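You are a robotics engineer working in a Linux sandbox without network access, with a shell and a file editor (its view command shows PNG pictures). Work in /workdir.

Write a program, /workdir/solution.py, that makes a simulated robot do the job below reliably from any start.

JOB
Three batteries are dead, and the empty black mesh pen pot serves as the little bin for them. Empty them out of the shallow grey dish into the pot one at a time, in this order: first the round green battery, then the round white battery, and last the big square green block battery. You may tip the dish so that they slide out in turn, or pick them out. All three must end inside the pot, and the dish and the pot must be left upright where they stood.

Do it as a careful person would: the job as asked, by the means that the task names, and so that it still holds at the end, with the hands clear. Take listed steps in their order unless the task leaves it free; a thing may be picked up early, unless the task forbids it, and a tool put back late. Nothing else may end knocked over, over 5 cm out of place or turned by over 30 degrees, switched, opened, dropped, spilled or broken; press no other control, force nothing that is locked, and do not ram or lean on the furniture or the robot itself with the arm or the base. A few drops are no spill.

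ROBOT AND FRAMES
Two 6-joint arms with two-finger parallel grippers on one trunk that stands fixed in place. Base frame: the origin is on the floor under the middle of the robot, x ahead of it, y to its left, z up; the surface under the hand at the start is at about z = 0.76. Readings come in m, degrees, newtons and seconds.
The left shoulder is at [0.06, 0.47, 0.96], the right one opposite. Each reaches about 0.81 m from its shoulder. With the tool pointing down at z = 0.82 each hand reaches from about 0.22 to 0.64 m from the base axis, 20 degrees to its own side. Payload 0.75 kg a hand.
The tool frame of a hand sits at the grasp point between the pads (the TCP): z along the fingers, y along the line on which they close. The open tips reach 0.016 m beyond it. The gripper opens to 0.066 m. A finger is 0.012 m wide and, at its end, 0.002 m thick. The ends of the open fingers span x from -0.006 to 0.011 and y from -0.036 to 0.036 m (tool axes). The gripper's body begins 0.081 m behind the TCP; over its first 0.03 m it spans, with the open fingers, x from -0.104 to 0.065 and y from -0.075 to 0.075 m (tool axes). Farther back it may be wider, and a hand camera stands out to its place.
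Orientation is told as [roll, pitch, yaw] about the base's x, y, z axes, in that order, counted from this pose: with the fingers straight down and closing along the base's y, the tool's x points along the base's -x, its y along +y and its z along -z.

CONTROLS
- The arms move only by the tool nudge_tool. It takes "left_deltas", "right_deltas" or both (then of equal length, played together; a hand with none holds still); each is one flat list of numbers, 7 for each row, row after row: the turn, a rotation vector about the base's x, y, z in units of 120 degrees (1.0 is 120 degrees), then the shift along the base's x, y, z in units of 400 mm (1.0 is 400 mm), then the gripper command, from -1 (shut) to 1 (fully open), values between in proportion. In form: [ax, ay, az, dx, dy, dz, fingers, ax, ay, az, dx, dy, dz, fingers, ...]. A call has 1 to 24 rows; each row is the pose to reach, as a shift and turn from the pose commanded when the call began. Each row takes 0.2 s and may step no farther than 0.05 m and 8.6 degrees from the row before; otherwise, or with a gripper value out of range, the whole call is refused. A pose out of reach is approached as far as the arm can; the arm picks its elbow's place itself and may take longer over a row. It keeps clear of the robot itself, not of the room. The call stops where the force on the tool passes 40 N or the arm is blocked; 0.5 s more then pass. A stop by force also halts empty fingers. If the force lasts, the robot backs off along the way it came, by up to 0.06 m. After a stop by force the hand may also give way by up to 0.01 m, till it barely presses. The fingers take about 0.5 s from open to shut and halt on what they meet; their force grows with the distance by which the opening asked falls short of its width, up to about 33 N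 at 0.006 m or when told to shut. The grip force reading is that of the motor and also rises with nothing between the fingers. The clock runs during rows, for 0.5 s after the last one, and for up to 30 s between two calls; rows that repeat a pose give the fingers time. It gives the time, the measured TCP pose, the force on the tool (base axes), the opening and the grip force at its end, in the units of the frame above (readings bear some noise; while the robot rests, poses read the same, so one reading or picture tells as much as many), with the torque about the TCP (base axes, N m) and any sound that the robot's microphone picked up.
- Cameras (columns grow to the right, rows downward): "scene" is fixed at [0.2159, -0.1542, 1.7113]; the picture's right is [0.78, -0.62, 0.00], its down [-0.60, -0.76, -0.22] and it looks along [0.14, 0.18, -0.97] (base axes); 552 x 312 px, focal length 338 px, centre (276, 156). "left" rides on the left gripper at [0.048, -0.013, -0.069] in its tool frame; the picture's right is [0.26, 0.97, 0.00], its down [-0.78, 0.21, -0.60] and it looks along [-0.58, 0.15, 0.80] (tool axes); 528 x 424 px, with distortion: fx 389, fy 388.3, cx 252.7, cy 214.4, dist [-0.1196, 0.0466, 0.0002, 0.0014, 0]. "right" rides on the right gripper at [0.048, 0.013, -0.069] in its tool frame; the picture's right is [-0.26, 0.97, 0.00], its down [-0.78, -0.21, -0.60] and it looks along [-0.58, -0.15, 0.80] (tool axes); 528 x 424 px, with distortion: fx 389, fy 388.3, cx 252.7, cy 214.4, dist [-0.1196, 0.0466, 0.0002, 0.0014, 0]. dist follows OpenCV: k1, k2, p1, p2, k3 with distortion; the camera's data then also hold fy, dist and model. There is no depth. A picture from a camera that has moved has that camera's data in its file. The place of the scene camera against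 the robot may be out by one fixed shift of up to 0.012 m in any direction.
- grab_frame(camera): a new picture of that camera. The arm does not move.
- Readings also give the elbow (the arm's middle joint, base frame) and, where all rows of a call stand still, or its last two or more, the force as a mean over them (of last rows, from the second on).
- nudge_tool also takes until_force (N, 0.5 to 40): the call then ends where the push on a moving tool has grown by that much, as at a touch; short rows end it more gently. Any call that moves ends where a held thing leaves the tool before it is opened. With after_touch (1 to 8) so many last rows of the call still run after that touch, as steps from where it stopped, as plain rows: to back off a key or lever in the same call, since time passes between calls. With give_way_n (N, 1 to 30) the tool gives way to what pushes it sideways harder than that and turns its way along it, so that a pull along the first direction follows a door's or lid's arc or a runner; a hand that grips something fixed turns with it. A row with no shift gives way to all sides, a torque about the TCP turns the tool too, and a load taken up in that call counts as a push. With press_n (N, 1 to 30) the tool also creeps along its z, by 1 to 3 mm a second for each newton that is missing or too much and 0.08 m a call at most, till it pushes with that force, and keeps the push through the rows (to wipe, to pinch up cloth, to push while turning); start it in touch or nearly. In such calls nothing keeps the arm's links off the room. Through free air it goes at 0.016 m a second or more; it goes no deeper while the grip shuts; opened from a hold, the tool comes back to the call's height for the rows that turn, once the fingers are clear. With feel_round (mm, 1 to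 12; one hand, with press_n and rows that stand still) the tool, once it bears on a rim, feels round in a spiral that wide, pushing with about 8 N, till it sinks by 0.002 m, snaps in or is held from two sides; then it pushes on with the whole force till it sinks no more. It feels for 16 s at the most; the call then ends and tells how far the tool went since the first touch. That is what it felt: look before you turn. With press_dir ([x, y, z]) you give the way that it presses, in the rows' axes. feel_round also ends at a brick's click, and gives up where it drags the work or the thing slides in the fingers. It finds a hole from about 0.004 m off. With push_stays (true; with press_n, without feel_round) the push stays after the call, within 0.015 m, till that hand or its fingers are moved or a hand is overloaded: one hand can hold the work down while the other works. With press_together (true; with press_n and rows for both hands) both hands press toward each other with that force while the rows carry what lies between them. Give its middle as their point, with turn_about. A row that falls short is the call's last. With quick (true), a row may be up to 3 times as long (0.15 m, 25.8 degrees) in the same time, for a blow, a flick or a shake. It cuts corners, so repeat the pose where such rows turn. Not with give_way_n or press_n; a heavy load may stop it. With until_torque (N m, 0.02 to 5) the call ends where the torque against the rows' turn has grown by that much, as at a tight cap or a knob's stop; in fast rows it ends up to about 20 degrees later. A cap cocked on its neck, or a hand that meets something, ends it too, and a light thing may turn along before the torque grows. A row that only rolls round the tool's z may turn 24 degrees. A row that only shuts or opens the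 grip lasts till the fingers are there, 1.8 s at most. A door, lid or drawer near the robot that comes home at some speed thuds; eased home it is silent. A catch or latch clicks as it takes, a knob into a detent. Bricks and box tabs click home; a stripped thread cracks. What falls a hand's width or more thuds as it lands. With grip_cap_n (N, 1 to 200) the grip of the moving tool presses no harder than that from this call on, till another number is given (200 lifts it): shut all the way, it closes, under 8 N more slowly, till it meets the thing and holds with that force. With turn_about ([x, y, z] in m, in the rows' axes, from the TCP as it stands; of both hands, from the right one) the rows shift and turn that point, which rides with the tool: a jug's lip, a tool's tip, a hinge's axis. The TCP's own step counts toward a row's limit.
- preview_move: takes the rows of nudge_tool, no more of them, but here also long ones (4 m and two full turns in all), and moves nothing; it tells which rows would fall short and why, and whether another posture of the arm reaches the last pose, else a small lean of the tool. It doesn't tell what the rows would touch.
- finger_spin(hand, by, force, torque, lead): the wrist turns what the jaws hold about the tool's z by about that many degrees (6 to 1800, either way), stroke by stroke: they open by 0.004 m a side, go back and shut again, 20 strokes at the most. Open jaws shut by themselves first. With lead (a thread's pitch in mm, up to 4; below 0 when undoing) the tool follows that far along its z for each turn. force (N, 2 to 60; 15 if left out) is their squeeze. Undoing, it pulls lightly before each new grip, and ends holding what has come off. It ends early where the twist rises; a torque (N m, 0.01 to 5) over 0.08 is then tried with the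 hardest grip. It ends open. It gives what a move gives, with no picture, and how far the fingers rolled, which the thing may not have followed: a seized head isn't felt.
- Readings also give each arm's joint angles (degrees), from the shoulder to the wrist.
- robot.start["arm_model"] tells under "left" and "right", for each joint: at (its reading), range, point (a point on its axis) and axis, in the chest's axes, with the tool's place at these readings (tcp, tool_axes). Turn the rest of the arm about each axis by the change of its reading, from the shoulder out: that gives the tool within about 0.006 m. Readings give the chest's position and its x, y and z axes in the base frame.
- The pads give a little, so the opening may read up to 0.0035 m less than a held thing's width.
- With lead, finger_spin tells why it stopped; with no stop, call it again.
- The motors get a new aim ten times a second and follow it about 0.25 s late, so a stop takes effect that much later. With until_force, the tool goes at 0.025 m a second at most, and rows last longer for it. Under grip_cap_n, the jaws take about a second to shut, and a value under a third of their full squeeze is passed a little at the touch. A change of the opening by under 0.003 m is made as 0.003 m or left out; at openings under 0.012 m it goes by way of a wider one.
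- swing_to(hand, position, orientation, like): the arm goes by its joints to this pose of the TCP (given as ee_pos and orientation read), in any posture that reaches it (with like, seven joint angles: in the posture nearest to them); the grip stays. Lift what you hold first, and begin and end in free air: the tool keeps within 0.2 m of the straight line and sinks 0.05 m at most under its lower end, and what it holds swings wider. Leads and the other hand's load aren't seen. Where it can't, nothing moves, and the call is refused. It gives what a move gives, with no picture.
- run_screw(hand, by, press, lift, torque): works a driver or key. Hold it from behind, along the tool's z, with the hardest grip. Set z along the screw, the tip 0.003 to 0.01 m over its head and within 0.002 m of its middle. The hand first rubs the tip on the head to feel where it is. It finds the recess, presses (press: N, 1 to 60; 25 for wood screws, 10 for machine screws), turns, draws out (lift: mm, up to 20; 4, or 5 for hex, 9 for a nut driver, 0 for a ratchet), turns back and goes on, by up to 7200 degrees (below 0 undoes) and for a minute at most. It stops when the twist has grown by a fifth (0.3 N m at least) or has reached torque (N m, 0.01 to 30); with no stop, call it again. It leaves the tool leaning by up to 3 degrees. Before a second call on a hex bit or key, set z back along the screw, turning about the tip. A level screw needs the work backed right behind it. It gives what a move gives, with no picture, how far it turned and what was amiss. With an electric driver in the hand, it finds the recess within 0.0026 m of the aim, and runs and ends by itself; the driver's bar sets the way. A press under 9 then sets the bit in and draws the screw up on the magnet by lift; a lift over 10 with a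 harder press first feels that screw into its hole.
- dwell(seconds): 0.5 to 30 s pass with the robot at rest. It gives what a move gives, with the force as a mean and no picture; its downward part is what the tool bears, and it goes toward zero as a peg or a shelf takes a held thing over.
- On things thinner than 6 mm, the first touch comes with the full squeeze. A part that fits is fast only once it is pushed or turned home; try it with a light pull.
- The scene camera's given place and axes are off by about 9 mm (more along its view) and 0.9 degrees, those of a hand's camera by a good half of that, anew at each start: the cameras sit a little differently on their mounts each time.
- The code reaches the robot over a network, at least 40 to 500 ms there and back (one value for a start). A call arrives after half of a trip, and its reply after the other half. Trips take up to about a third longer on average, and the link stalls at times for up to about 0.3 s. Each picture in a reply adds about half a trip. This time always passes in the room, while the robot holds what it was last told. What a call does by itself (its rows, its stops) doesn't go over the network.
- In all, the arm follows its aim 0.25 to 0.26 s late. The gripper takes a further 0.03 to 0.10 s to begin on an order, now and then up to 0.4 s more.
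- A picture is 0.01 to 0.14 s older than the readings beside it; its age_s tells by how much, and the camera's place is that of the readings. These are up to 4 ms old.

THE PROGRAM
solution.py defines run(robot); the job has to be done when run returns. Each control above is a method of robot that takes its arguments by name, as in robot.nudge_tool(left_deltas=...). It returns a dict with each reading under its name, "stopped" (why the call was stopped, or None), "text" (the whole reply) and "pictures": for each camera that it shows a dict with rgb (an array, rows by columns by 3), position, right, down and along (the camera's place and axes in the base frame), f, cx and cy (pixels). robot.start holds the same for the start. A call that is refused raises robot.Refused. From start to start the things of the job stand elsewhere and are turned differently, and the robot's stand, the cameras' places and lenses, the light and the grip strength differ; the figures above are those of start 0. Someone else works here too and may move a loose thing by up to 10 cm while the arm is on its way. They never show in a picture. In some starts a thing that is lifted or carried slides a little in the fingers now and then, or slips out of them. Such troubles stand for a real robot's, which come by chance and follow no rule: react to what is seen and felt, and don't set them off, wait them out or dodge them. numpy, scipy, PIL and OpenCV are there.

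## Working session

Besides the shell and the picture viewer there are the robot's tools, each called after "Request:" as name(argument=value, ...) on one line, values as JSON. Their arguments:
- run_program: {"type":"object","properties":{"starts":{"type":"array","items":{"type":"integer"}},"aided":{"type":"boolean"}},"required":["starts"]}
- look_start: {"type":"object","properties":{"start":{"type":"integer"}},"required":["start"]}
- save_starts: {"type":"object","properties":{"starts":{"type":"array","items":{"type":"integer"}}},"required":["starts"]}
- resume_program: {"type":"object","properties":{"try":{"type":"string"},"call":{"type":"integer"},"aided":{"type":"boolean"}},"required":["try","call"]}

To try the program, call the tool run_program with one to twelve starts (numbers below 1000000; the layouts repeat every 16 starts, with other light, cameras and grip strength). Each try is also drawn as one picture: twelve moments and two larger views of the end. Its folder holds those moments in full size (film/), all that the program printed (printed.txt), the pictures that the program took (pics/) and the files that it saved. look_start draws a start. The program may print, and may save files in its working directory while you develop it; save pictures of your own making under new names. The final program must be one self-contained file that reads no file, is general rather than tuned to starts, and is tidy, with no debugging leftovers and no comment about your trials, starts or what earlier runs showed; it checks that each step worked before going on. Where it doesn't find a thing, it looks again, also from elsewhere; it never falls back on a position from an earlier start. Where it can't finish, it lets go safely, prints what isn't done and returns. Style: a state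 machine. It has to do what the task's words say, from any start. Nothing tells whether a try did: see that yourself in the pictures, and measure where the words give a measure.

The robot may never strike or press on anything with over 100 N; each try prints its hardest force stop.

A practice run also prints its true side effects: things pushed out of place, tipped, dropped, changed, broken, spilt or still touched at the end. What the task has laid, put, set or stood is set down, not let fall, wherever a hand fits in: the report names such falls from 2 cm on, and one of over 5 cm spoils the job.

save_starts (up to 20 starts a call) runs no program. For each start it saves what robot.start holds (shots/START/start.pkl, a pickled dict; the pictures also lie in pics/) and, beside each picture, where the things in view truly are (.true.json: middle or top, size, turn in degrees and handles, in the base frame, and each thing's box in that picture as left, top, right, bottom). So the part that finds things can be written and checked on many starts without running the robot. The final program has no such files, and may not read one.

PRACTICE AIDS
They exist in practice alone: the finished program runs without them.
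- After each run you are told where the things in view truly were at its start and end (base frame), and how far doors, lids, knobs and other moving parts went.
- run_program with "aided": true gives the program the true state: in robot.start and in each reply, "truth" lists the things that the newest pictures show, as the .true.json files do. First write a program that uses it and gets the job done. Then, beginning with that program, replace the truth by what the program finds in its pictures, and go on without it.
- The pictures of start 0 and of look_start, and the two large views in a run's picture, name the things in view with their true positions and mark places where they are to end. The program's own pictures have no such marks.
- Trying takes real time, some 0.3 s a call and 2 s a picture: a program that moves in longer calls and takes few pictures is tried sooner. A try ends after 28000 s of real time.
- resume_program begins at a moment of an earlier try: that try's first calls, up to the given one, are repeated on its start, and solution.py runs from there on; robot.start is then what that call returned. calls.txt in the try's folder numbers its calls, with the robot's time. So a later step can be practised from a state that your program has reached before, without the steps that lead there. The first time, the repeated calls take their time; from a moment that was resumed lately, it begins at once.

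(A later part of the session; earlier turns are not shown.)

```bash
cd /workdir; cat p1_vision.py
```

```text
"""Moves three batteries from the dish into the pen pot, one at a time and in the order asked."""
from collections import namedtuple
from enum import Enum, auto
from itertools import product

import cv2
import numpy as np
from scipy.spatial.transform import Rotation

TABLE = 0.76
DISH_OUTER, DISH_INNER = np.array([0.065, 0.045]), np.array([0.0624, 0.0424])
DISH_FLOOR, DISH_TOP = TABLE + 0.003, TABLE + 0.012
POT_RADIUS, POT_INNER, POT_TOP = 0.040, 0.036, TABLE + 0.098
CELL_RADIUS, CELL_HALF, CAP_START, CAP_END = 0.00715, 0.0254, 0.0139, 0.0237
BLOCK_HALF = np.array([0.0131, 0.0087, 0.0228])
BLOCK_RESTS = [BLOCK_HALF[order] for order in ([0, 1, 2], [2, 0, 1], [2, 1, 0])]
TIP = np.array([0.0032, 0.0, 0.016])
UP = np.array([0.0, 0.0, 1.0])
DOWNWARD = np.diag([-1.0, 1.0, -1.0])
NAMES = {"green": "round green battery", "white": "round white battery", "block": "green block battery"}
MIDDLE, BETWEEN_ARMS = (0.48, 0.0), (0.36, 0.0)
PICK_REACH, POT_REACH = 0.65, 0.745
LEAST_AREA, MOST_SETBACKS = 9e-5, 10
FULL_OPENING, RELEASE_GAP = 0.066, 0.011
UPPER_ARM, FOREARM, WRIST = 0.306, 0.3, 0.2
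EASY_REACH, FULL_REACH, FLIP = 0.578, 0.6, 165
PLAY, BEARING_FORCE = np.array([2.25, 0.65]), 8.5
LOWEST_LOOK, CLEAR_HEIGHT = TABLE + 0.15, TABLE + 0.18
Sight = namedtuple("Sight", "point flipped least_lean most_lean")
SURVEY = Sight((-0.035, 0.0, 0.15), False, 0, 20)
POT_FROM_ABOVE = Sight((-0.115, 0.0, 0.094), True, 42, 52)
POT_AHEAD = Sight((-0.02, 0.04, 0.12), True, 25, 52)


def turn(vector):
    return Rotation.from_rotvec(vector, degrees=True).as_matrix()


def heading(angle):
    return np.array([np.cos(np.radians(angle)), np.sin(np.radians(angle))])


def wrapped(angle):
    return (angle + 180) % 360 - 180


def apart(a, b):
    return np.hypot(a[0] - b[0], a[1] - b[1])


def corners(half):
    return np.array(list(product((-1, 1), repeat=len(half)))) * half


def ring(radius, z, count=48):
    return np.c_[radius * heading(np.arange(count) * 360 / count).T, np.full(count, z)]


def placed(points, x, y, z, yaw):
    return points @ turn([0, 0, yaw]).T + [x, y, z]


def finger_section(side, opening, back):
    """Corners of a finger's cross-section in the tool frame, `back` metres behind its tip."""
    xs = (0.0081 + 0.218 * back, -0.0017 - 0.326 * back)
    ys = (opening / 2 + 0.0825 * back, opening / 2 + 0.0021 + 0.389 * min(back, 0.066))
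    return np.array([[x, side * y, TIP[2] - back] for x in xs for y in ys])


def finger_solids(opening):
    solids = []
    for side in (-1, 1):
        solids.append(np.vstack([finger_section(side, opening, back) for back in (0.0, 0.066)]))
        bulge = finger_section(side, opening, 0.058)
        solids.append(np.vstack([bulge, bulge + [0.0115, 0.0, -0.008], bulge + [0.0115, 0.0, -0.014]]))
    return solids


class View:
    """A picture, its camera's pose, and colour maps measured against the bare table."""

    def __init__(self, picture, position=None, axes=None, hidden_by=()):
        self.focal = np.array([picture["f"], picture.get("fy", picture["f"])])
        self.centre = np.array([picture["cx"], picture["cy"]])
        self.dist = picture.get("dist", np.zeros(5))
        self.position = np.array(picture["position"]) if position is None else position
        self.axes = np.c_[picture["right"], picture["down"], picture["along"]] if axes is None else axes
        rgb = cv2.GaussianBlur(picture["rgb"].astype(np.float32), (0, 0), 0.7)
        self.free = np.ones(rgb.shape[:2], np.float32)
        for solid in hidden_by:
            self.hide(solid)
        grey = rgb.mean(2)
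        plain = (np.ptp(rgb, axis=2) < 0.25 * grey) & (grey > 0.8 * np.percentile(grey, 95))
        white = np.median(rgb[plain], axis=0) if plain.any() else np.full(3, 160.0)
        red, green, blue = np.moveaxis(rgb / white.astype(np.float32), 2, 0)
        self.light = (red + green + blue) / 3
        self.chroma = green - (red + blue) / 2
        self.green = self.chroma / (self.light + 0.08)
        self.blue = (blue - red) / (self.light + 0.08)

    def rays(self, points):
        local = (points - self.position) @ self.axes
        return local[..., :2] / np.maximum(local[..., 2:], 0.002)

    def pixels(self, rays):
        x, y = np.moveaxis(rays, -1, 0)
        k1, k2, p1, p2, k3 = self.dist
        r = np.minimum(x * x + y * y, 1.2)
        scale = 1 + r * (k1 + r * (k2 + r * k3))
        scale += 2 * np.clip(p1 * y + p2 * x, -0.02, 0.02)
        return np.stack([x * scale + p2 * r, y * scale + p1 * r], -1) * self.focal + self.centre

    def project(self, points):
        return self.pixels(self.rays(points))

    def sample(self, image, pixels):
        grid = pixels.reshape(-1, pixels.shape[-2], 2).astype(np.float32)
        return cv2.remap(image, grid, None, cv2.INTER_LINEAR).reshape(pixels.shape[:-1])

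    def scale(self, point):
        """Pixels to the metre at this point."""
        return self.focal[0] / np.linalg.norm(self.position - point)

    def outline(self, solid):
        """Indices of the corners of a convex solid that make up its silhouette, in order."""
        return cv2.convexHull(self.rays(solid).astype(np.float32), returnPoints=False)[:, 0]

    def silhouette(self, solid):
        loop = solid[self.outline(solid)]
        steps = np.linspace(0, 1, 24, endpoint=False)[:, None]
        border = loop[:, None] + steps * (np.roll(loop, -1, 0) - loop)[:, None]
        mask = np.zeros(self.free.shape, np.uint8)
        cv2.fillPoly(mask, [np.round(self.project(border.reshape(-1, 3))).astype(np.int32)], 1)
        return mask

    def hide(self, solid):
        self.free[cv2.dilate(self.silhouette(solid), np.ones((7, 7), np.uint8)) > 0] = 0

    def level(self, pivot, tilt, height):
        """Moves the camera so that a table seen tilted about the pivot and too high comes to lie at TABLE."""
        back = turn([*tilt, 0]).T
        self.position = back @ (self.position - pivot) + pivot - height * UP
        self.axes = back @ self.axes

    def plan(self, centre, span, step, z):
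        """The points of a square patch of the level plane at z, and their pixels."""
        line = np.arange(-span, span + step / 2, step)
        x, y = np.meshgrid(centre[0] + line, centre[1] + line)
        points = np.dstack([x, y, np.full_like(x, z)])
        return points, self.project(points)


Edge = namedtuple("Edge", "loop image contrast keep", defaults=(None,))
Fit = namedtuple("Fit", "values error seen share")


def edge_samples(view, edge, place, spacing=5.0):
    """Points along a closed loop, with their pixels and the outward normals there."""
    start, end = edge.loop, np.roll(edge.loop, -1, 0)
    a, b = view.project(place(start)), view.project(place(end))
    length = np.linalg.norm(b - a, axis=1) + 1e-9
    total = np.r_[0, np.cumsum(length)]
    at = np.linspace(0, total[-1], int(np.clip(total[-1] / spacing, 24, 240)), endpoint=False) + 1e-6
    index = np.searchsorted(total, at) - 1
    points = start[index] + ((at - total[index]) / length[index])[:, None] * (end - start)[index]
    sense = np.sign(np.sum(a[:, 0] * b[:, 1] - a[:, 1] * b[:, 0]))
    normals = sense * ((b - a) / length[:, None])[index][:, ::-1] * [1, -1]
    keep = np.ones(len(points), bool) if edge.keep is None else edge.keep(points)
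    return points[keep], view.project(place(points[keep])), normals[keep]


def fit_edges(view, edges, place, values, spread, reaches, tolerance=1.2):
    """Adjusts `values` until the loops, put into the view by place(points, values), lie on the picture's edges.

    edges(values) lists the loops. An edge's image must fall outwards by at least its contrast a pixel.
    """
    prior, values, spread = np.array(values, float), np.array(values, float), np.array(spread, float)
    for reach in reaches:
        offsets = np.arange(-reach - 1, reach + 1.1, 0.5)
        points, normals, targets, seen, total = [], [], [], 0, 0
        for edge in edges(values):
            model, pixels, outward = edge_samples(view, edge, lambda p: place(p, values))
            line = pixels[:, None] + offsets[:, None] * outward[:, None]
            free = view.sample(view.free, line) > 0.99
            fall = -np.gradient(view.sample(edge.image, line), 0.5, axis=1) / edge.contrast
            fall *= cv2.erode(free.astype(np.uint8), np.ones((1, 3), np.uint8))
            best = np.argmax(fall * (1 - 0.5 * (offsets / (reach + 1)) ** 2), axis=1)
            peak = fall[np.arange(len(best)), best]
            weight = np.clip(fall - 0.6 * peak[:, None], 1e-9, None) * (abs(offsets - offsets[best, None]) < 2.1)
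            shift = (weight * offsets).sum(1) / weight.sum(1)
            visible = free[:, abs(offsets) < 2.1].all(1)
            found = visible & (peak > 1)
            points.append(model[found])
            normals.append(outward[found])
            targets.append((pixels + shift[:, None] * outward)[found])
            seen, total = seen + visible.sum(), total + len(model)
        points, normals, targets = np.vstack(points), np.vstack(normals), np.vstack(targets)
        if len(points) < 10:
            return Fit(prior, spread, seen / max(total, 1), 0.0)

        def misses(trial):
            return np.sum((view.project(place(points, trial)) - targets) * normals, axis=1)

        miss = misses(values)
        slope = np.column_stack([(misses(values + 0.01 * step) - miss) / 0.01 for step in np.diag(spread)])
        change, lead = np.zeros(len(values)), (values - prior) / spread
        for width in np.geomspace(reach, max(tolerance / 2, reach / 6), 6):
            weight = 1 / (1 + ((miss + slope @ change) / width) ** 2) ** 2
            stiffness = slope.T @ (weight[:, None] * slope) + np.eye(len(values))
            change = -np.linalg.solve(stiffness, slope.T @ (weight * miss) + lead)
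        values = values + change * spread
    error = np.sqrt(np.diag(np.linalg.inv(stiffness))) * spread
    return Fit(values, error, seen / total, np.sum(abs(misses(values)) < tolerance) / seen)


def calibrate_camera(picture, position, axes, opening):
    """The hand camera's true place and axes in the tool frame, from the outline of the open fingers."""
    view = View(picture, position, axes)
    darkness = -np.log(view.light + 0.05)
    edges = []
    for side in (-1, 1):
        wedge = np.vstack([finger_section(side, opening, back) for back in (0.0, 0.045)])
        edges.append(Edge(wedge[view.outline(wedge)], darkness, 0.06, lambda points: points[:, 2] > -0.02))
    samples = [edge_samples(view, edge, lambda points: points, 12.0) for edge in edges]
    points, _, normals = (np.vstack(part) for part in zip(*samples))
    across, along = np.arange(-0.012, 0.0121, 0.0015), np.arange(-0.024, 0.0241, 0.003)
    shifts = np.array(list(product(across, across, along))) @ axes.T
    pixels = view.project(points - shifts[:, None])
    inside, outside = (view.sample(view.light, pixels + step * normals) for step in (-6, 6))
    counted = view.sample(view.free, pixels)
    start = shifts[np.argmax(np.sum(counted * (np.minimum(outside, 0.6) - 2 * inside), axis=1))]

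    def place(points, values):
        return (points - position - values[:3]) @ turn(values[3:]) + position

    fit = fit_edges(view, lambda values: edges, place, np.r_[start, 0, 0, 0], [0.006] * 3 + [0.4] * 3, (10, 6, 3, 2))
    return position + fit.values[:3], turn(fit.values[3:]) @ axes, fit
```

```bash
cd /workdir; cat p2_find.py
```

```text
def ramp(values, low, high):
    return np.clip((values - low) / (high - low), 0, 1).astype(np.float32)


Patch = namedtuple("Patch", "image z covers weight")


def match(view, patches, centre, span, step, radius, angles, count=1):
    """The best places (score, x, y, yaw) for a pattern of level patches. What is hidden counts as half."""
    line = np.arange(-round(radius / step), round(radius / step) + 1) * step
    u, v = np.meshgrid(line, line)
    layers = []
    for patch in patches:
        points, pixels = view.plan(centre, span + line[-1], step, patch.z)
        layers.append(view.sample((2 * patch.image - 1) * view.free, pixels))
    scores = []
    for angle in angles:
        c, s = heading(angle)
        kernels = [patch.covers(c * u + s * v, c * v - s * u).astype(np.float32) for patch in patches]
        scores.append(sum(patch.weight * cv2.filter2D(layer, -1, kernel / kernel.sum())
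                          for patch, layer, kernel in zip(patches, layers, kernels)))
    inner = np.s_[len(line) // 2:-(len(line) // 2), len(line) // 2:-(len(line) // 2)]
    best = np.max(scores, 0)[inner] / sum(patch.weight for patch in patches)
    yaws, points = np.asarray(angles)[np.argmax(scores, 0)][inner], points[inner]
    found = []
    for _ in range(count):
        at = np.unravel_index(np.argmax(best), best.shape)
        found.append((float(best[at]), *points[at][:2], float(yaws[at])))
        best[np.linalg.norm(points - points[at], axis=2) < radius] = -1
    return found


def box(half_x, half_y, shift=0.0):
    return lambda u, v: (abs(u - shift) <= half_x) & (abs(v) <= half_y)


def frame(half_x, half_y, width):
    return lambda u, v: box(half_x + width, half_y + width)(u, v) & ~box(half_x, half_y)(u, v)


def band(inner, outer):
    return lambda u, v: (np.hypot(u, v) >= inner) & (np.hypot(u, v) <= outer)


def bare_map(view):
    return ramp(view.light, 0.55, 0.8) * ramp(abs(view.blue), 0.1, 0.05)


def spot_dish(view, centre, span):
    grey_blue = ramp(view.blue, 0.04, 0.1) * ramp(view.blue, 0.45, 0.3)
    dish = np.maximum(grey_blue * ramp(view.light, 0.2, 0.35) * ramp(view.light, 0.95, 0.8), ramp(view.green, 0.1, 0.3))
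    patches = [Patch(dish, DISH_TOP, box(*DISH_OUTER), 1), Patch(dish, DISH_TOP, frame(*DISH_OUTER - 0.012, 0.012), 1),
               Patch(bare_map(view), DISH_TOP, frame(*DISH_OUTER + 0.002, 0.012), 1.5)]
    return match(view, patches, centre, span, 0.003, 0.1, np.arange(0, 180, 5))[0]


def spot_pot(view, centre, span, count):
    """Dark round shapes of the pot's size, for a camera too far away to make out its rim."""
    dark, middle = ramp(view.light, 0.8, 0.6) * ramp(abs(view.blue), 0.5, 0.3), (TABLE + POT_TOP) / 2
    patches = [Patch(dark, TABLE, band(0.02, 0.035), 1), Patch(dark, POT_TOP, band(0.025, 0.039), 1),
               Patch(1 - dark, middle, band(0.047, 0.062), 2)]
    return match(view, patches, centre, span, 0.003, 0.063, [0], count)


def spot_rim(view, centre, span, top, count):
    """Thin dark rings of the size of the pot's rim."""
    dark = ramp(view.light, 0.55, 0.3)
    patches = [Patch(dark, top, band(POT_INNER, POT_RADIUS), 2), Patch(1 - dark, top, band(0.042, 0.047), 1.5),
               Patch(1 - dark, top, band(0.029, 0.034), 0.5)]
    return match(view, patches, centre, span, 0.002, 0.048, [0], count)


def fit_dish(view, x, y, yaw, pivot, spread, reaches):
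    """Fits the dish's x, y and yaw, and how far the view is off level (two tilts about the pivot and a height)."""
    def place(points, values):
        level = placed(points, values[0], values[1], values[5], values[2])
        return (level - pivot) @ turn([values[3], values[4], 0]).T + pivot

    mouth = np.c_[corners(DISH_INNER), np.full(4, DISH_TOP)]
    shell = np.vstack([np.c_[corners(DISH_OUTER), np.full(4, z)] for z in (TABLE, DISH_TOP)])
    shade, tint = -view.light, np.minimum(view.blue, 0.16)

    def edges(values):
        return [Edge(mouth[[0, 1, 3, 2]], shade, 0.025), Edge(shell[view.outline(place(shell, values))], tint, 0.015)]

    return fit_edges(view, edges, place, [x, y, yaw, 0, 0, 0], spread, reaches)


def fit_pot(view, x, y, top):
    """Fits the middle of the pot's rim, and the tilt that the camera's own tilt lends it."""
    def place(points, values):
        return points @ turn([values[3], values[4], 0]).T + values[:3]

    rim = np.vstack([ring(POT_RADIUS, 0.0), ring(POT_RADIUS, -0.003)])
    shade = -view.light

    def edges(values):
        return [Edge(rim[view.outline(place(rim, values))], shade, 0.05)]

    return fit_edges(view, edges, place, [x, y, top, 0, 0], [0.004, 0.004, 0.008, 2, 2], (12, 8, 4, 3, 2),
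                     max(1.2, 0.0004 * view.scale([x, y, top])))


def without_print(view, image, place):
    """Fills in the gaps that lettering leaves in a map, at the scale of things near this place."""
    size = 0.0016 * view.scale([*place[:2], TABLE])
    return cv2.morphologyEx(image, cv2.MORPH_CLOSE, cv2.getStructuringElement(cv2.MORPH_ELLIPSE, (2 * round(size) + 1,) * 2))


def label_map(view, name, place):
    """How much each pixel near this place looks like the label of this battery, from 0 to 1."""
    if name == "white":
        size = round(0.024 * view.scale([*place[:2], TABLE]))
        stands_out = cv2.morphologyEx(view.light, cv2.MORPH_TOPHAT, np.ones((size, size), np.uint8))
        label = ramp(view.light, 0.55, 0.8) * ramp(abs(view.blue + 0.04), 0.12, 0.06) * ramp(view.green, 0.15, 0.08)
        label *= ramp(stands_out, 0.04, 0.12)
    else:
        hue = view.blue / np.maximum(view.green, 0.1)
        label = ramp(view.green, 0.12, 0.3) * (ramp(hue, 0.2, 0.45) if name == "green" else ramp(hue, 0.45, 0.2))
    return without_print(view, label, place)


def spot_cell(view, label, dark, centre, span, floor, angles):
    """Likely places (x, y, yaw) of a round battery: a label, a dark cap at its plus end, and no such label beside it."""
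    z, half, middle = floor + 1.3 * CELL_RADIUS, (CELL_HALF + CAP_START) / 2, (CAP_START - CELL_HALF) / 2
    patches = [Patch(label, z, box(half, 0.006, middle), 2), Patch(dark, z, box(0.005, 0.006, CAP_START + 0.006), 1),
               Patch(1 - label, z, frame(CELL_HALF, CELL_RADIUS + 0.001, 0.003), 1)]
    return [spot[1:] for spot in match(view, patches, centre, span, 0.0012, 0.032, angles, 2) if spot[0] > 0]


def fit_battery(view, edges, start, doubt, tolerance):
    return fit_edges(view, edges, lambda points, values: placed(points, *values), start, [0.004, 0.004, doubt, 6],
                     (8, 5, 3, 2, 2), max(1.2, tolerance * view.scale(start[:3])))


def cell_candidates(view, name, centre, span, floor, doubt, like):
    """Ways (score, half sizes, fit) to lay a round battery's label and cap on the picture's edges."""
    def sleeve(start, end, values, spread=87):
        eye = (view.position - values[:3]) @ turn([0, 0, values[3]])
        arc = CELL_RADIUS * heading(np.degrees(np.arctan2(eye[2], eye[1])) + np.linspace(-spread, spread, 13)).T
        return np.vstack([np.c_[np.full(13, start), arc], np.c_[np.full(13, end), arc[::-1]]])

    def edges(values):
        return [Edge(sleeve(-CELL_HALF, CAP_START, values), tint, 0.03 if name == "green" else 0.02),
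                Edge(sleeve(CAP_START, CAP_END, values), shade, 0.02, lambda points: points[:, 0] > CAP_START + 0.001)]

    def cover(image, start, end, values):
        inside = view.silhouette(placed(sleeve(start, end, values, 50), *values)) * view.free
        return np.sum(image * inside) / max(inside.sum(), 1)

    half, label = np.array([CELL_HALF, CELL_RADIUS, CELL_RADIUS]), label_map(view, name, centre)
    tint = without_print(view, 4 * view.chroma if name == "green" else view.light - 2 * view.blue, centre)
    shade = without_print(view, -view.light, centre)
    dark = without_print(view, ramp(view.light, 0.55, 0.38) * ramp(abs(view.green), 0.25, 0.12), centre)
    angles = like.place[3] + np.array([-8, 0, 8, 172, 180, 188]) if like else np.arange(0, 360, 10)
    spots = spot_cell(view, label, dark, centre, span, floor, angles) + ([like.place[[0, 1, 3]]] if like else [])
    for (x, y, yaw), flipped, shift in product(spots, (False, True), (-0.004, 0.0, 0.004)):
        middle = [x, y] + (shift + flipped * (CAP_START - CELL_HALF)) * heading(yaw)
        fit = fit_battery(view, edges, [*middle, floor + CELL_RADIUS, yaw + 180 * flipped], doubt, 0.0004)
        score = min(cover(label, -0.018, 0.006, fit.values), 0.5)
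        yield score if like else min(score, cover(dark, 0.016, 0.022, fit.values)), half, fit


def rounded_box(half, radius=0.0015):
    return np.vstack([corners(half - radius + radius * np.eye(3)[axis]) for axis in range(3)])


def spot_block(view, centre, span, floor, rests, angles):
    """Likely ways (score, half sizes, x, y, yaw) in which the block battery rests, the best first."""
    label, spots = label_map(view, "block", centre), []
    if span > 0.03:
        score, *centre, _ = match(view, [Patch(label, floor + 0.015, band(0, 0.012), 1)], centre, span, 0.002, 0.03, [0])[0]
        if score < 0:
            return spots
    vote = (2 * label - 1) * view.free
    for half, yaw in product(rests, angles):
        solid = rounded_box(half) @ turn([0, 0, yaw]).T
        place, step = np.r_[centre[:2], floor + half[2]], min(span, 0.02) / 4
        for step in step / np.array([1, 3]):
            places = place + [[*shift, 0] for shift in step * np.array(list(product(range(-4, 5), repeat=2)))]
            points, pixels, outward = edge_samples(view, Edge(solid[view.outline(solid + place)], None, None), lambda p: p + place, 8.0)
            pixels = view.project(points + places[:, None])
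            depths = np.array([0.001, 0.003]) * view.scale(place)
            scores = sum(view.sample(vote, pixels - depth * outward) - view.sample(vote, pixels + depth * outward)
                         for depth in depths).mean(1) / 4
            place = places[np.argmax(scores)]
        spots.append((scores.max(), half, *place[:2], yaw))
    return sorted(spots, key=lambda spot: -spot[0])


def block_candidates(view, name, centre, span, floor, doubt, like):
    """Ways (score, half sizes, fit) to lay the block battery's outline on the picture's edges."""
    def edges(values):
        return [Edge(solid[view.outline(placed(solid, *values))], tint, 0.03)]

    tint = without_print(view, 4 * view.chroma, centre)
    rests, angles = ([like.half], like.place[3] + np.array([-8, 0, 8])) if like else (BLOCK_RESTS, np.arange(0, 180, 10))
    for score, half, x, y, yaw in spot_block(view, centre, span, floor, rests, angles)[:5]:
        solid = rounded_box(half)
        yield score, half, fit_battery(view, edges, [x, y, floor + half[2], yaw], doubt, 0.0006)


class Battery(namedtuple("Battery", "name half place")):
    """A battery at rest: its half sizes along its own axes, and the x, y, z and yaw of its middle."""

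    @property
    def hull(self):
        if self.name == "block":
            return corners(self.half)
        return np.vstack([ring(CELL_RADIUS, end, 12)[:, ::-1] for end in (-CELL_HALF, CELL_HALF)])


def find_battery(view, name, centre, span, floor, doubt, like=None):
    """The battery of this name near the centre, or None. `doubt` is the uncertainty of the floor's height.

    With `like`, only a battery that rests and is turned much like that one is looked for.
    """
    candidates = list((block_candidates if name == "block" else cell_candidates)(view, name, centre, span, floor, doubt, like))
    TRACE.append((name, candidates))
    least_seen, least_share = (0.7, 0.64) if name == "white" and not like else (0.4, 0.48)
    good = [(score + fit.share, half, fit.values) for score, half, fit in candidates
            if score > 0.25 and fit.seen > least_seen and fit.share > least_share]
    if not good:
        return None
    _, half, (x, y, z, yaw) = max(good, key=lambda entry: entry[0])
    if like:
        yaw = like.place[3] + wrapped(2 * (yaw - like.place[3])) / 2
    return Battery(name, half, np.array([x, y, z, yaw]))


def find_dish(view, centre, span, pivot):
    """The values of fit_dish for the dish near the centre, or None."""
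    score, x, y, yaw = spot_dish(view, centre, span)
    fit = fit_dish(view, x, y, yaw, pivot, [0.006, 0.006, 4, 3, 3, 0.006], (12, 8, 4, 3, 2))
    TRACE.append(("dish", [(score, None, fit)]))
    return fit.values if score > 0.25 and fit.seen > 0.5 and fit.share > 0.6 else None


def find_pot(view, centre, span):
    """The middle of the pot's rim, or None. It must be a sharp dark ring with see-through mesh inside."""
    tops = centre[2] + np.array([-0.012, 0.0, 0.012])
    spots = [(*spot, top) for top in tops for spot in spot_rim(view, centre, span, top, 2)]
    for score, x, y, _, top in sorted(spots, reverse=True)[:4]:
        fit = fit_pot(view, x, y, top)
        TRACE.append(("pot", [(score, None, fit)]))
        if fit.seen > 0.25 and fit.share > 0.6 and abs(fit.values[2] - POT_TOP) < 0.04:
            loops = view.project(np.stack([ring(radius, 0.0, 120) for radius in (0.038, 0.032)]) + fit.values[:3])
            rim, mesh = view.sample(view.light, loops)[:, (view.sample(view.free, loops) > 0.99).all(0)]
            if len(rim) and np.median(rim) < min(0.55, np.percentile(mesh, 70) - 0.12):
                return fit.values[:3]
    return None


def area_in_pot(view, pot, name):
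    """How many square metres show against the pot's floor that may be this battery's label or bare metal end."""
    floor = pot - (POT_TOP - TABLE - 0.005) * UP
    inside = view.silhouette(ring(POT_INNER, 0.0) + pot) & view.silhouette(ring(POT_INNER - 0.003, 0.0) + floor)
    label = np.maximum(label_map(view, name, pot), label_map(view, "white", pot) * (name != "block"))
    label = cv2.morphologyEx(label, cv2.MORPH_OPEN, np.ones((5, 5), np.uint8))
    area = np.sum(label * inside * view.free) / view.scale(floor) ** 2
    TRACE.append(("area", area))
    return area


def bare_places(view, centre, span, radius):
    """Places near the centre with nothing but bare table within the radius, the roomiest first."""
    step = 0.005
    points, pixels = view.plan(centre, span + radius, step, TABLE)
    bare = view.sample(bare_map(view) * view.free, pixels) > 0.5
    room = step * cv2.distanceTransform(np.pad(bare, 1).astype(np.uint8), cv2.DIST_L2, 5)[1:-1, 1:-1]
    return points[room > radius][np.argsort(-room[room > radius]), :2]
TRACE = []
```

```bash
cd /workdir; cat p3_arm.py p4_plan.py
```

```text
class Interrupted(Exception):
    """A step did not go as planned."""


def tool_axes(pose):
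    return turn([pose[4], -pose[3], 0]) @ turn([0, 0, pose[5]]) @ DOWNWARD


def raised(pose, height):
    return pose + [0, 0, height, 0, 0, 0]


def drawn_back(pose, distance):
    return pose - np.r_[distance * tool_axes(pose)[:, 2], 0, 0, 0]


def backed_off(pose, distance):
    """The pose moved upwards, but not along the line on which the fingers close."""
    closing = tool_axes(pose)[:, 1]
    way = UP - closing[2] * closing
    return pose + np.r_[distance * way / np.linalg.norm(way), 0, 0, 0]


class Arm:
    """One arm and its camera. A pose is x, y, z, the fingers' lean towards x and towards y, and the yaw."""

    def __init__(self, robot, side):
        self.robot, self.side, self.reading = robot, side, robot.start
        self.shoulder = np.add(robot.start["chest position"], robot.start["arm_model"][side]["point"][1])
        self.home = np.r_[self.shoulder + [0.18, -0.12 * self.shoulder[1], 0.12], 0, 0, 0]
        self.bias = np.zeros(6)  # the pose as read, less the pose as the camera sees it
        self.aim, self.opening = self.pose, FULL_OPENING
        self.play = PLAY / 2  # how far the aims of shoulder and elbow must sink before these joints follow
        self.load = None  # corners of the held battery in the tool frame
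        picture, axes = robot.start["pictures"][side], tool_axes(self.aim)
        self.mount = self.camera = ((picture["position"] - self.aim[:3]) @ axes, axes.T @ View(picture).axes)
        self.camera_quality = 0.0
        self.calibrate(picture)

    @property
    def width(self):
        return self.reading[self.side + "_width"]

    @property
    def bears_down(self):
        return self.reading[self.side + "_wrist_force"][2] > BEARING_FORCE

    @property
    def pose(self):
        axes = Rotation.from_euler("xyz", self.reading[self.side + "_orientation"], degrees=True).as_matrix()
        return self.pose_of(np.array(self.reading[self.side + "_ee_pos"]), axes @ DOWNWARD) - self.bias

    def azimuth(self, point):
        return np.degrees(np.arctan2(point[1] - self.shoulder[1], point[0] - self.shoulder[0]))

    def pose_of(self, position, axes):
        """The pose with these tool axes, its yaw counted the way the wrist can roll."""
        fingers = axes[:, 2]
        lean = fingers[:2] * np.degrees(np.arccos(np.clip(-fingers[2], -1, 1))) / max(np.hypot(*fingers[:2]), 1e-9)
        closing = turn([-lean[1], lean[0], 0]) @ axes[:, 1]
        azimuth = self.azimuth(position - WRIST * fingers)
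        return np.r_[position, lean, azimuth + wrapped(np.degrees(np.arctan2(-closing[0], closing[1])) - azimuth)]

    def wrist(self, pose):
        return drawn_back(pose, WRIST)[:3] - self.shoulder

    def stretch(self, pose):
        return np.linalg.norm(self.wrist(pose))

    def joints(self, pose):
        """By how many degrees the shoulder and the elbow are raised at this pose."""
        stretch = self.stretch(pose)
        ratios = (stretch ** 2 + np.array([1, -1]) * (UPPER_ARM ** 2 - FOREARM ** 2)) / (2 * stretch * np.array([UPPER_ARM, FOREARM]))
        bends = np.arccos(np.minimum(ratios, 1))
        return np.degrees([np.arcsin(self.wrist(pose)[2] / stretch) + bends[0], -bends.sum()])

    def within_reach(self, pose):
        wrist = self.wrist(pose)
        most = np.sqrt(max(FULL_REACH ** 2 - wrist[2] ** 2, 0.0))
        return pose - np.r_[wrist[:2] * max(1 - most / np.hypot(*wrist[:2]), 0.0), 0, 0, 0, 0]

    def leaning_out(self, point, lean, flipped):
        """A pose at the point with the fingers leaning away from the shoulder; flipped, the camera is on top."""
        azimuth = self.azimuth(point)
        roll = np.copysign(FLIP, self.aim[5] - self.azimuth(self.aim))
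        return np.r_[point, lean * heading(azimuth), azimuth + roll if flipped else 0.0]

    def facing(self, point, sight):
        """The pose, leaning no more than reach demands, that has the point where the sight wants it."""
        for lean in range(sight.least_lean, sight.most_lean + 1):
            pose = self.leaning_out(point, lean, sight.flipped)
            pose[:3] -= tool_axes(pose) @ sight.point
            if self.stretch(pose) < EASY_REACH:
                break
        return raised(pose, max(LOWEST_LOOK - pose[2], 0.0))

    def move(self, poses, opening=None, step=0.035, rest=1):
        """Goes through the poses in straight lines. Raises Interrupted if stopped or if the load is gone."""
        self.opening = self.opening if opening is None else opening
        path = [self.aim]
        for pose in poses:
            goal = self.within_reach(pose + self.bias)
            gap = goal - path[-1]
            count = int(max(np.linalg.norm(gap[:3]) / step, np.linalg.norm(gap[3:]) / 8)) + 1
            path.extend(np.linspace(path[-1], goal, count + 1)[1:])
        path = [self.within_reach(pose) for pose in path[1:] + path[-1:] * rest]
        for rise in np.diff([self.joints(pose) for pose in [self.aim] + path], axis=0):
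            self.play = np.clip(self.play + rise, 0, PLAY)
        for first in range(0, len(path), 24):
            rows = []
            for pose in path[first:first + 24]:
                spin = Rotation.from_matrix(tool_axes(pose) @ tool_axes(self.aim).T).as_rotvec(degrees=True)
                rows += [*spin / 120, *(pose - self.aim)[:3] / 0.4, 2 * self.opening / FULL_OPENING - 1]
            self.reading = self.robot.nudge_tool(**{self.side + "_deltas": [float(value) for value in rows]})
            cut_short = self.reading["stopped"] or "out of reach" in self.reading["text"]
            self.aim = self.pose + self.bias if cut_short else pose
            if self.load is not None and self.width < CELL_RADIUS:
                self.load = None
                raise Interrupted("the battery slipped out of the fingers")
            if self.reading["stopped"]:
                raise Interrupted(self.reading["stopped"])
            if cut_short:
                return

    def poised(self, share):
        """The present aim, swung within the play of shoulder and elbow: at 0 they are about to sink, at 1 to rise."""
        axis = np.r_[heading(self.azimuth(drawn_back(self.aim, WRIST)) - 90), 0]
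        elbow = self.shoulder + UPPER_ARM * turn((self.joints(self.aim)[0] - 90) * axis) @ UP
        position, axes = self.aim[:3], tool_axes(self.aim)
        for pivot, angle in zip((elbow, self.shoulder), (share * PLAY - self.play)[::-1]):
            position, axes = turn(angle * axis) @ (position - pivot) + pivot, turn(angle * axis) @ axes
        return self.pose_of(position, axes) - self.bias

    def descend(self, pose):
        """Comes down to the pose itself, allowing for the hand's present lag and for the play in the joints."""
        start = self.poised(self.joints(pose + self.bias) > self.joints(self.pose + self.bias))
        self.move([start, start + pose - self.pose], step=0.015)

    def way_up(self):
        """Poses that draw the fingers out from between things and up into free air."""
        if self.pose[2] > LOWEST_LOOK - 0.015:
            return []
        out = backed_off(self.poised(1), 0.05)
        return [self.poised(1), out, raised(out, max(CLEAR_HEIGHT - out[2], 0.0))]

    def travel(self, pose, opening=None):
        """Goes to the pose by way of free air; the fingers change their opening only up there."""
        way = self.way_up()
        if way and opening is not None:
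            self.move(way, rest=0)
            way = []
        far = apart(pose, self.aim) > 0.06
        self.move(way + [raised(pose, max(CLEAR_HEIGHT - pose[2], 0.0))] * int(far) + [pose], opening)

    def calibrate(self, picture):
        if self.camera_quality < 0.8 and self.width > FULL_OPENING - 0.002:
            position, axes, fit = calibrate_camera(picture, *self.mount, self.width)
            if fit.seen * fit.share > max(self.camera_quality, 0.4):
                self.camera, self.camera_quality = (position, axes), fit.seen * fit.share

    def look(self):
        picture = self.robot.grab_frame(camera=self.side)["pictures"][self.side]
        self.calibrate(picture)
        position, axes = self.pose[:3], tool_axes(self.pose)
        solids = finger_solids(self.width) + ([] if self.load is None else [self.load])
        return View(picture, position + axes @ self.camera[0], axes @ self.camera[1],
                    [solid @ axes.T + position for solid in solids])

    def level(self, view, tilt, height):
        """Corrects the view and the arm's readings for a table that was seen tilted and too high."""
        pose = self.pose
        view.level(pose[:3], tilt, height)
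        self.bias = self.bias + pose - self.pose_of(pose[:3] - height * UP, turn([*tilt, 0]).T @ tool_axes(pose))


Grasp = namedtuple("Grasp", "cost position axes width opening depth")
BULK = np.vstack([corners(np.array([0.0845, 0.075, 0.0])) + [-0.0195, 0.0, -0.081],
                  corners(np.array([0.015, 0.028, 0.0])) + [0.048, 0.0, -0.056]])


def hand_clearance(points, opening):
    """How far points in the tool frame are from the fingers (with the gap between them), camera and body."""
    x, y, back = points[..., 0], abs(points[..., 1]), TIP[2] - points[..., 2]
    flare = np.maximum(back, 0)
    fingers = [0.96 * np.maximum(x - 0.0081 - 0.218 * flare, -0.0017 - 0.326 * flare - x),
               0.93 * (y - opening / 2 - 0.0021 - 0.389 * flare), -back]
    camera = [abs(x - 0.045) - 0.023, y - 0.03, 0.068 - back]
    body = [abs(x + 0.0195) - 0.09, y - 0.08, 0.09 - back]
    gaps = np.array([fingers, camera, body])
    return np.min(np.linalg.norm(np.maximum(gaps, 0), axis=1) + np.minimum(gaps.max(1), 0), axis=0)


def along_edges(loop, spacing=0.004):
    return np.vstack([np.linspace(a, b, int(np.linalg.norm(b - a) / spacing) + 1, endpoint=False)
                      for a, b in zip(loop, np.roll(loop, -1, 0))])


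def obstacles(dish, pot, batteries):
    """Balls (x, y, z, radius) that cover what the hand must not touch."""
    wall = np.c_[corners((DISH_INNER + DISH_OUTER) / 2)[[0, 1, 3, 2]], np.full(4, DISH_TOP - 0.001)]
    parts = [(placed(along_edges(wall), *dish[:2], 0.0, dish[2]), 0.0013)]
    parts += [(ring(POT_RADIUS, z, 32) + [*pot[:2], 0], 0.008) for z in np.linspace(TABLE + 0.015, POT_TOP, 5)]
    for battery in batteries:
        if battery.name == "block":
            top = corners(battery.half)[[1, 3, 7, 5]]
            parts += [(placed(along_edges(top) * [1, 1, level], *battery.place), 0.0005) for level in (0.0, 1.0)]
        else:
            parts.append((placed(np.outer(np.linspace(-0.02, 0.02, 9), [1, 0, 0]), *battery.place), CELL_RADIUS))
    return np.vstack([np.c_[points, np.full(len(points), radius)] for points, radius in parts])


def grasp_pose(arm, grasp, battery):
    return arm.pose_of(placed(grasp.position, *battery.place), turn([0, 0, battery.place[3]]) @ grasp.axes)


def plan_grasp(arm, battery, balls, failed):
    """The grasp, in the battery's own frame, with the least risk of touching anything or of a poor hold."""
    is_round = battery.name != "block"
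    balls = balls[np.linalg.norm(balls[:, :3] - battery.place[:3], axis=1) < 0.2]
    points = (balls[:, :3] - battery.place[:3]) @ turn([0, 0, battery.place[3]])
    stances = []
    for yaw, pitch, roll in product((0, 90, 180, 270), range(-35, 36, 7), range(-20, 21, 5)):
        ends = yaw % 180 == 90
        if roll == 0 or (is_round and not ends):
            swing = abs(wrapped(yaw + battery.place[3] - arm.aim[5]))
            cost = 0.1 * (pitch / 35) ** 2 + 0.1 * (roll / 20) ** 2 + 0.05 * swing / 180
            stances.append((cost + 0.3 * (ends and battery.half[0] > 0.02), yaw, pitch, roll))
    best = None
    for base, yaw, pitch, roll in sorted(stances):
        if best and base > best.cost:
            break
        length, width = battery.half[[1, 0]] if yaw % 180 else battery.half[:2]
        rolled = turn([0, 0, yaw]) @ turn([roll, 0, 0])
        axes = rolled @ turn([0, pitch, 0]) @ DOWNWARD
        pose = arm.pose_of(battery.place[:3] - axes @ TIP, turn([0, 0, battery.place[3]]) @ axes)
        if (max(arm.stretch(pose), arm.stretch(drawn_back(pose, 0.07))) > EASY_REACH
                or abs(pose[5] - arm.azimuth(pose)) > 150 or (BULK @ tool_axes(pose)[2]).min() + pose[2] < TABLE + 0.025):
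            continue
        sight = -axes[2] @ arm.camera[1][:, 2]
        base += 0.2 * ramp(arm.stretch(pose), 0.53, EASY_REACH) + 0.15 * ramp(sight, 0.6, 0.3)
        base += 0.15 * sum(abs(axes - old.axes).max() < 0.2 for old in failed)
        for slack, side, slide in product((0.0025, 0.004, 0.007, 0.011), (0, -0.7, 0.7, -1.5, 1.5), (0, -0.25, 0.25, -0.5, 0.5)):
            opening = min(2 * (width + slack), FULL_OPENING)
            tips = np.vstack([finger_section(finger, opening, 0.0) for finger in (-1, 1)]) - TIP
            middle = rolled @ [slide * length, side * min(slack, 0.004), 0]
            room = (middle + tips @ axes.T)[:, 2].min() + battery.half[2] - (0.0026 if is_round else 0.004)
            sink = min(room / rolled[2, 2], 0.025 - battery.half[2])
            bite = sink + 0.005 * abs(np.sin(np.radians(pitch))) if is_round else 0.01
            cost = (base + 0.2 * slide ** 2 + np.exp(0.3 - bite / 0.001)
                    + 0.6 * np.exp(max(abs(side) * min(slack, 0.004) + width - opening / 2, -0.02) / 0.0018))
            if best and cost > best.cost:
                continue
            position = middle - sink * rolled[:, 2] - axes @ TIP
            clearance = np.min(hand_clearance((points - position) @ axes, opening) - balls[:, 3], initial=0.1)
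            cost += np.exp(-clearance / 0.002)
            if not best or cost < best.cost:
                best = Grasp(cost, position, axes, 2 * width, opening, battery.half[2] + sink)
    return best if best and best.cost < 20 else None


def plan_release(arm, pot, opening):
    """The lowest pose with the held battery in the pot's mouth and the opened fingers clear of the rim, or None."""
    rim = ring(POT_RADIUS - 0.002, 0.0, 72) + pot
    for lean in range(25, 58, 2):
        upright = arm.leaning_out(pot, lean, True)
        axes = tool_axes(upright)
        load = arm.load @ axes.T
        for height, short in product(np.arange(-0.03, 0.026, 0.002), (0.0, 0.004)):
            shift = np.r_[-short * heading(arm.azimuth(pot)), height] - load.mean(0)
            pose = upright + np.r_[shift, 0, 0, 0]
            if (arm.stretch(raised(pose, 0.03)) < FULL_REACH - 0.01
                    and hand_clearance((rim - pose[:3]) @ axes, opening).min() > 0.011):
                return pose
    return None
```

```bash
cd /workdir; cat p5_job.py; cat dev.py; cat x_drop.py
```

```text
class State(Enum):
    PREPARE = auto()
    FIND_POT = auto()
    FIND_DISH = auto()
    FIND_BATTERY = auto()
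    APPROACH = auto()
    GRASP = auto()
    CARRY = auto()
    RELEASE = auto()
    CHECK = auto()
    TICK_OFF = auto()
    HAND_OVER = auto()
    RECOVER = auto()
    GIVE_UP = auto()
    FINISH = auto()
    END = auto()


def table_places(near):
    """Places that together cover the table within reach, the nearest first."""
    return sorted(product((0.32, 0.44, 0.56), np.arange(-0.36, 0.37, 0.12)), key=lambda place: apart(place, near))


class Job:
    """The state machine. Each state is the method of its name and returns the state that follows."""

    def __init__(self, robot):
        self.robot = robot
        self.arms = [Arm(robot, side) for side in ("left", "right")]
        self.todo = list(NAMES)
        self.dish = self.pot = None
        self.pot_view = None  # the last look into the pot before the present battery was taken
        self.seen = {}  # the batteries that the last look at the table showed
        self.places = []  # where the present battery is still to be looked for
        self.battery = self.plan = self.taken_at = None
        self.failed_plans = []
        self.left_over_pot = False
        self.setbacks, self.trouble = 0, None

    def run(self):
        state = State.PREPARE
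        while state is not State.END:
            try:
                state = getattr(self, state.name.lower())()
            except (Interrupted, self.robot.Refused) as error:
                self.trouble = str(error)
                state = State.RECOVER

    def scene(self):
        return View(self.robot.grab_frame(camera="scene")["pictures"]["scene"])

    def take_arm_for(self, place, reach):
        """Changes to the other arm if only that one reaches the place, or the pot as well. Tells if it changed."""
        def drawbacks(arm):
            misses_pot = self.pot is not None and apart(arm.shoulder, self.pot) > POT_REACH
            return max(apart(arm.shoulder, place) - 0.02 * (arm is self.arm), reach), misses_pot, arm is not self.arm

        best = min(self.arms, key=drawbacks)
        if best is self.arm or self.arm.load is not None:
            return False
        self.arm.travel(self.arm.home, FULL_OPENING)
        self.arm = best
        return True

    def look_at(self, point, sight):
        self.arm.bias = np.zeros(6)
        self.arm.travel(self.arm.facing(np.array(point), sight), FULL_OPENING if self.arm.load is None else None)
        return self.arm.look()

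    def see_pot(self, place, sight):
        """Looks for the pot near the place and notes where it is. Gives the view if it showed."""
        self.take_arm_for(place, POT_REACH)
        point = np.r_[place[:2], POT_TOP]
        view = self.look_at(point, sight)
        pot = find_pot(view, point, 0.14)
        self.pot = self.pot if pot is None else pot
        return None if pot is None else view

    def pot_places(self):
        if self.pot is not None:
            yield self.pot
        yield from (spot[1:3] for spot in spot_pot(self.scene(), MIDDLE, 0.25, 3) if spot[0] > 0.5)
        yield from table_places(MIDDLE if self.pot is None else self.pot)

    def survey(self, place):
        """Looks at a place on the table and notes the dish and the batteries there. Tells if the dish showed."""
        self.take_arm_for(place, PICK_REACH)
        view = self.look_at([*place[:2], DISH_FLOOR], SURVEY)
        dish = find_dish(view, place, 0.12, self.arm.pose[:3])
        if dish is not None:
            self.arm.level(view, dish[3:5], dish[5])
            self.dish = dish[:3]
        floor, doubt = (TABLE, 0.008) if dish is None else (DISH_FLOOR, 0.0015)
        found = [find_battery(view, name, place, 0.12, floor, doubt) for name in self.todo]
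        self.seen = {battery.name: battery for battery in found if battery and apart(battery.place, self.pot) > POT_INNER}
        return dish is not None

    def set_down(self, shift):
        """Lays the held battery down as it was taken, shifted by this much."""
        arm = self.arm
        arm.bias = np.zeros(6)
        pose = self.taken_at + np.r_[shift, 0, 0, 0]
        arm.travel(raised(pose, 0.09))
        arm.move([raised(pose, 0.03)], step=0.02)
        for height in (0.012, 0.0):
            arm.descend(raised(pose, height))
        arm.load = None
        arm.move([arm.poised(0.5)], self.plan.opening, rest=3)

    def prepare(self):
        for arm in self.arms:
            arm.travel(arm.home, FULL_OPENING)
        self.dish = np.array(spot_dish(self.scene(), MIDDLE, 0.3)[1:])
        return State.FIND_POT

    def find_pot(self):
        holding = self.arm.load is not None
        for place in self.pot_places():
            view = self.see_pot(place, POT_AHEAD if holding else POT_FROM_ABOVE)
            if view and holding:
                return State.CARRY
            if view:
                self.pot_view = view, self.pot
                return State.FIND_DISH
        self.trouble = "the pot was not found"
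        return State.GIVE_UP

    def find_dish(self):
        near = np.mean([self.dish[:2]] + [self.seen[name].place[:2] for name in self.todo if name in self.seen], axis=0)
        for place in [near if apart(near, self.dish) < 0.04 else self.dish] + table_places(self.dish):
            if self.survey(place):
                self.places = self.places + [self.dish[:2]] + table_places(self.dish)
                return State.FIND_BATTERY
        self.trouble = "the dish was not found"
        return State.GIVE_UP

    def find_battery(self):
        name = self.todo[0]
        while name not in self.seen and self.places:
            self.survey(self.places.pop(0))
        if name in self.seen and self.take_arm_for(self.seen[name].place, PICK_REACH):
            self.survey(self.seen[name].place)
        if name not in self.seen:
            self.trouble = f"the {NAMES[name]} was not found"
            return State.FIND_BATTERY if self.places else State.TICK_OFF if self.left_over_pot else State.GIVE_UP
        self.places, self.battery, self.left_over_pot = [], self.seen[name], False
        return State.APPROACH

    def approach(self):
        arm, name = self.arm, self.battery.name
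        others = [battery for battery in self.seen.values() if battery.name != name]
        plan = self.plan = plan_grasp(arm, self.battery, obstacles(self.dish, self.pot, others), self.failed_plans)
        if not plan:
            raise Interrupted(f"the fingers cannot get at the {NAMES[name]}")
        pose = grasp_pose(arm, plan, self.battery)
        arm.travel(drawn_back(pose, plan.depth + 0.11), plan.opening)
        arm.move([drawn_back(pose, plan.depth + 0.06)], step=0.02)
        for span, above, back in ((0.025, plan.depth + 0.012, 0.014), (0.008, plan.depth + 0.004, 0.0), (0.006, 0.0, 0.0)):
            _, half, place = self.battery
            battery = find_battery(arm.look(), name, place, span, place[2] - half[2], 0.004, self.battery)
            if not battery:
                raise Interrupted(f"the {NAMES[name]} is no longer where it was")
            self.battery, pose = battery, grasp_pose(arm, plan, battery)
            arm.descend(drawn_back(backed_off(pose, above), back))
        for _ in range(3):
            if arm.pose[2] > pose[2] + 0.001 and not arm.bears_down:
                arm.descend(np.r_[arm.pose[:2], pose[2], arm.pose[3:]])
        if arm.pose[2] > pose[2] + 0.006:
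            raise Interrupted("the fingers did not get down beside the battery")
        return State.GRASP

    def grasp(self):
        arm, battery = self.arm, self.battery
        load = (placed(battery.hull, *battery.place) - arm.pose[:3]) @ tool_axes(arm.pose)
        arm.move([arm.poised(0.8 if arm.bears_down else 0.55)], 0.0, rest=3)
        if not -0.0007 < self.plan.width - arm.width < 0.0036:
            arm.move([arm.poised(0.8)], self.plan.opening, rest=2)
            raise Interrupted("the fingers did not close on the battery")
        arm.load, self.taken_at = load - [0, load[:, 1].mean(), 0], arm.pose + arm.bias
        return State.FIND_POT

    def carry(self):
        arm = self.arm
        for height in (0.035, 0.0):
            pose = plan_release(arm, self.pot, arm.width + RELEASE_GAP)
            if pose is None:
                return State.HAND_OVER
            if height:
                arm.move([raised(pose, height)], step=0.02)
            else:
                arm.descend(pose)
            pot = find_pot(arm.look(), self.pot, 0.015)
            if pot is None:
                raise Interrupted("the pot is no longer where it was")
            self.pot = pot
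        middle = arm.pose[:3] + tool_axes(arm.pose) @ arm.load.mean(0)
        if apart(middle, self.pot) > 0.013 or middle[2] > self.pot[2] + 0.04:
            raise Interrupted("the battery did not get into the pot's mouth")
        return State.RELEASE

    def release(self):
        arm = self.arm
        arm.load, self.left_over_pot = None, True
        arm.move([arm.poised(0.5)], arm.width + RELEASE_GAP, rest=3)
        return State.CHECK

    def check(self):
        name = self.todo[0]
        before = area_in_pot(*self.pot_view, name)
        for shift in ((0, 0), (-0.04, 0.04), (0.04, 0.04)):
            view = self.see_pot(self.pot[:2] + shift, POT_FROM_ABOVE)
            if view and area_in_pot(view, self.pot, name) - before > LEAST_AREA:
                self.pot_view = view, self.pot
                return State.TICK_OFF
        self.places = table_places(self.pot)[:4]
        return State.FIND_DISH

    def tick_off(self):
        print(f"The {NAMES[self.todo.pop(0)]} is in the pot.")
        self.setbacks, self.failed_plans, self.left_over_pot = 0, [], False
        return State.FIND_DISH if self.todo else State.FINISH

    def hand_over(self):
        """Lays the battery on a bare patch of the table, from where the other arm can take it to the pot."""
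        arm = self.arm
        view = self.look_at([*BETWEEN_ARMS, TABLE], SURVEY)
        for place in bare_places(view, BETWEEN_ARMS, 0.1, 0.035):
            pose = np.r_[place, self.taken_at[2:]]
            if arm.stretch(pose) < EASY_REACH and all(apart(other.shoulder, place) < PICK_REACH - 0.03 for other in self.arms):
                self.set_down(np.r_[place - self.taken_at[:2], 0.0])
                raise Interrupted("the pot is out of this arm's reach")
        self.trouble = "the pot is out of reach"
        return State.GIVE_UP

    def recover(self):
        print(f"Setback: {self.trouble}.")
        arm = self.arm
        self.setbacks += 1
        if self.setbacks > MOST_SETBACKS:
            return State.GIVE_UP
        if self.pot_view is None:
            return State.PREPARE
        if arm.load is not None:
            return State.FIND_POT
        self.failed_plans += [self.plan] if self.plan else []
        self.places, self.plan = [arm.pose[:2]], None
        if apart(arm.pose, self.pot) < 0.1 and arm.pose[2] > POT_TOP - 0.03:
            self.left_over_pot = self.left_over_pot or apart(arm.pose, self.pot) < POT_INNER
            return State.CHECK
        return State.FIND_DISH

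    def give_up(self):
        print(f"Not done, because {self.trouble}: " + ", ".join(NAMES[name] for name in self.todo) + ".")
        try:
            if self.arm.load is not None:
                self.set_down(np.zeros(3))
        except (Interrupted, self.robot.Refused) as error:
            print(f"The battery could not be put back: {error}.")
        return State.FINISH

    def finish(self):
        try:
            self.arm.travel(self.arm.home)
        except (Interrupted, self.robot.Refused) as error:
            print(f"The arm could not be parked: {error}.")
        return State.END


def run(robot):
    Job(robot).run()


# ---- development wrapper -------------------------------------------------
import pickle
LOG = []
_run = run


def _wrap(cls, name, after):
    inner = getattr(cls, name)

    def outer(self, *args, **kwargs):
        result, error = None, None
        try:
            result = inner(self, *args, **kwargs)
            return result
        except Exception as caught:
            error = repr(caught)
            raise
        finally:
            after(self, args, result, error)
    setattr(cls, name, outer)


class Spy:
    def __init__(self, robot):
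        self.robot, self.start, self.Refused, self.count = robot, robot.start, robot.Refused, 0
        self.truth = robot.start.get("truth")

    def nudge_tool(self, **kwargs):
        self.count += 1
        return self.robot.nudge_tool(**kwargs)

    def grab_frame(self, camera):
        self.count += 1
        reply = self.robot.grab_frame(camera=camera)
        picture = dict(reply["pictures"][camera])
        picture["rgb"] = cv2.imencode(".png", picture["rgb"])[1]
        LOG.append(("picture", dict(camera=camera, picture=picture, truth=reply.get("truth"), call=self.count, trace=len(TRACE))))
        return reply


def _looked(arm, args, view, error):
    LOG[-1][1].update(pose=arm.pose, bias=arm.bias.copy(), width=arm.width, load=arm.load, cam=arm.camera, quality=arm.camera_quality)


def _moved(arm, args, result, error):
    reading = {k: v for k, v in arm.reading.items() if k not in ("pictures", "truth", "arm_model")}
    LOG.append(("move", dict(side=arm.side, goal=args[0][-1], aim=arm.aim - arm.bias, pose=arm.pose, width=arm.width, reading=reading, error=error, call=arm.robot.count)))


def _descended(arm, args, result, error):
    LOG[-1][1].update(wanted=args[0])


def _state(name):
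    def after(job, args, result, error):
        LOG.append(("state", dict(name=name, next=result and result.name, error=error, todo=list(job.todo), dish=job.dish, pot=job.pot, call=job.robot.count,
                                  battery=job.battery and tuple(job.battery), plan=job.plan and tuple(job.plan), seen={k: tuple(v) for k, v in job.seen.items()}, side=job.arm.side)))
    return after


_wrap(Arm, "look", _looked)
_wrap(Arm, "move", _moved)
_wrap(Arm, "descend", _descended)
for _s in State:
    if _s is not State.END:
        _wrap(Job, _s.name.lower(), _state(_s.name))


def run(robot):
    try:
        _run(Spy(robot))
    finally:
        trace = [(n, t if np.isscalar(t) else [(s, h, tuple(f)) for s, h, f in t]) for n, t in TRACE]
        pickle.dump(dict(log=LOG, trace=trace, truth=robot.start.get("truth")), open("log.pkl", "wb"))


_find_pot = Job.find_pot
_dropped = set()
_rng = None


def find_pot_state(self):
    global _rng
    arm = self.arm
    if _rng is None:
        _rng = np.random.default_rng(int(self.robot.start["left_ee_pos"][0] * 1e4))
    if arm.load is not None and self.todo[0] not in _dropped:
        _dropped.add(self.todo[0])
        goal = arm.facing(np.r_[self.pot[:2], POT_TOP], POT_AHEAD)
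        share = _rng.uniform(0.1, 0.8)
        start = arm.way_up()[-1]
        arm.move(arm.way_up() + [start + share * (goal - start)])
        arm.load = None
        arm.move([arm.aim - arm.bias], arm.width + 0.006, rest=3)
        raise Interrupted("test drop at %.2f" % share)
    return _find_pot(self)


Job.find_pot = find_pot_state
_wrap(Job, "find_pot", _state("FIND_POT"))
```

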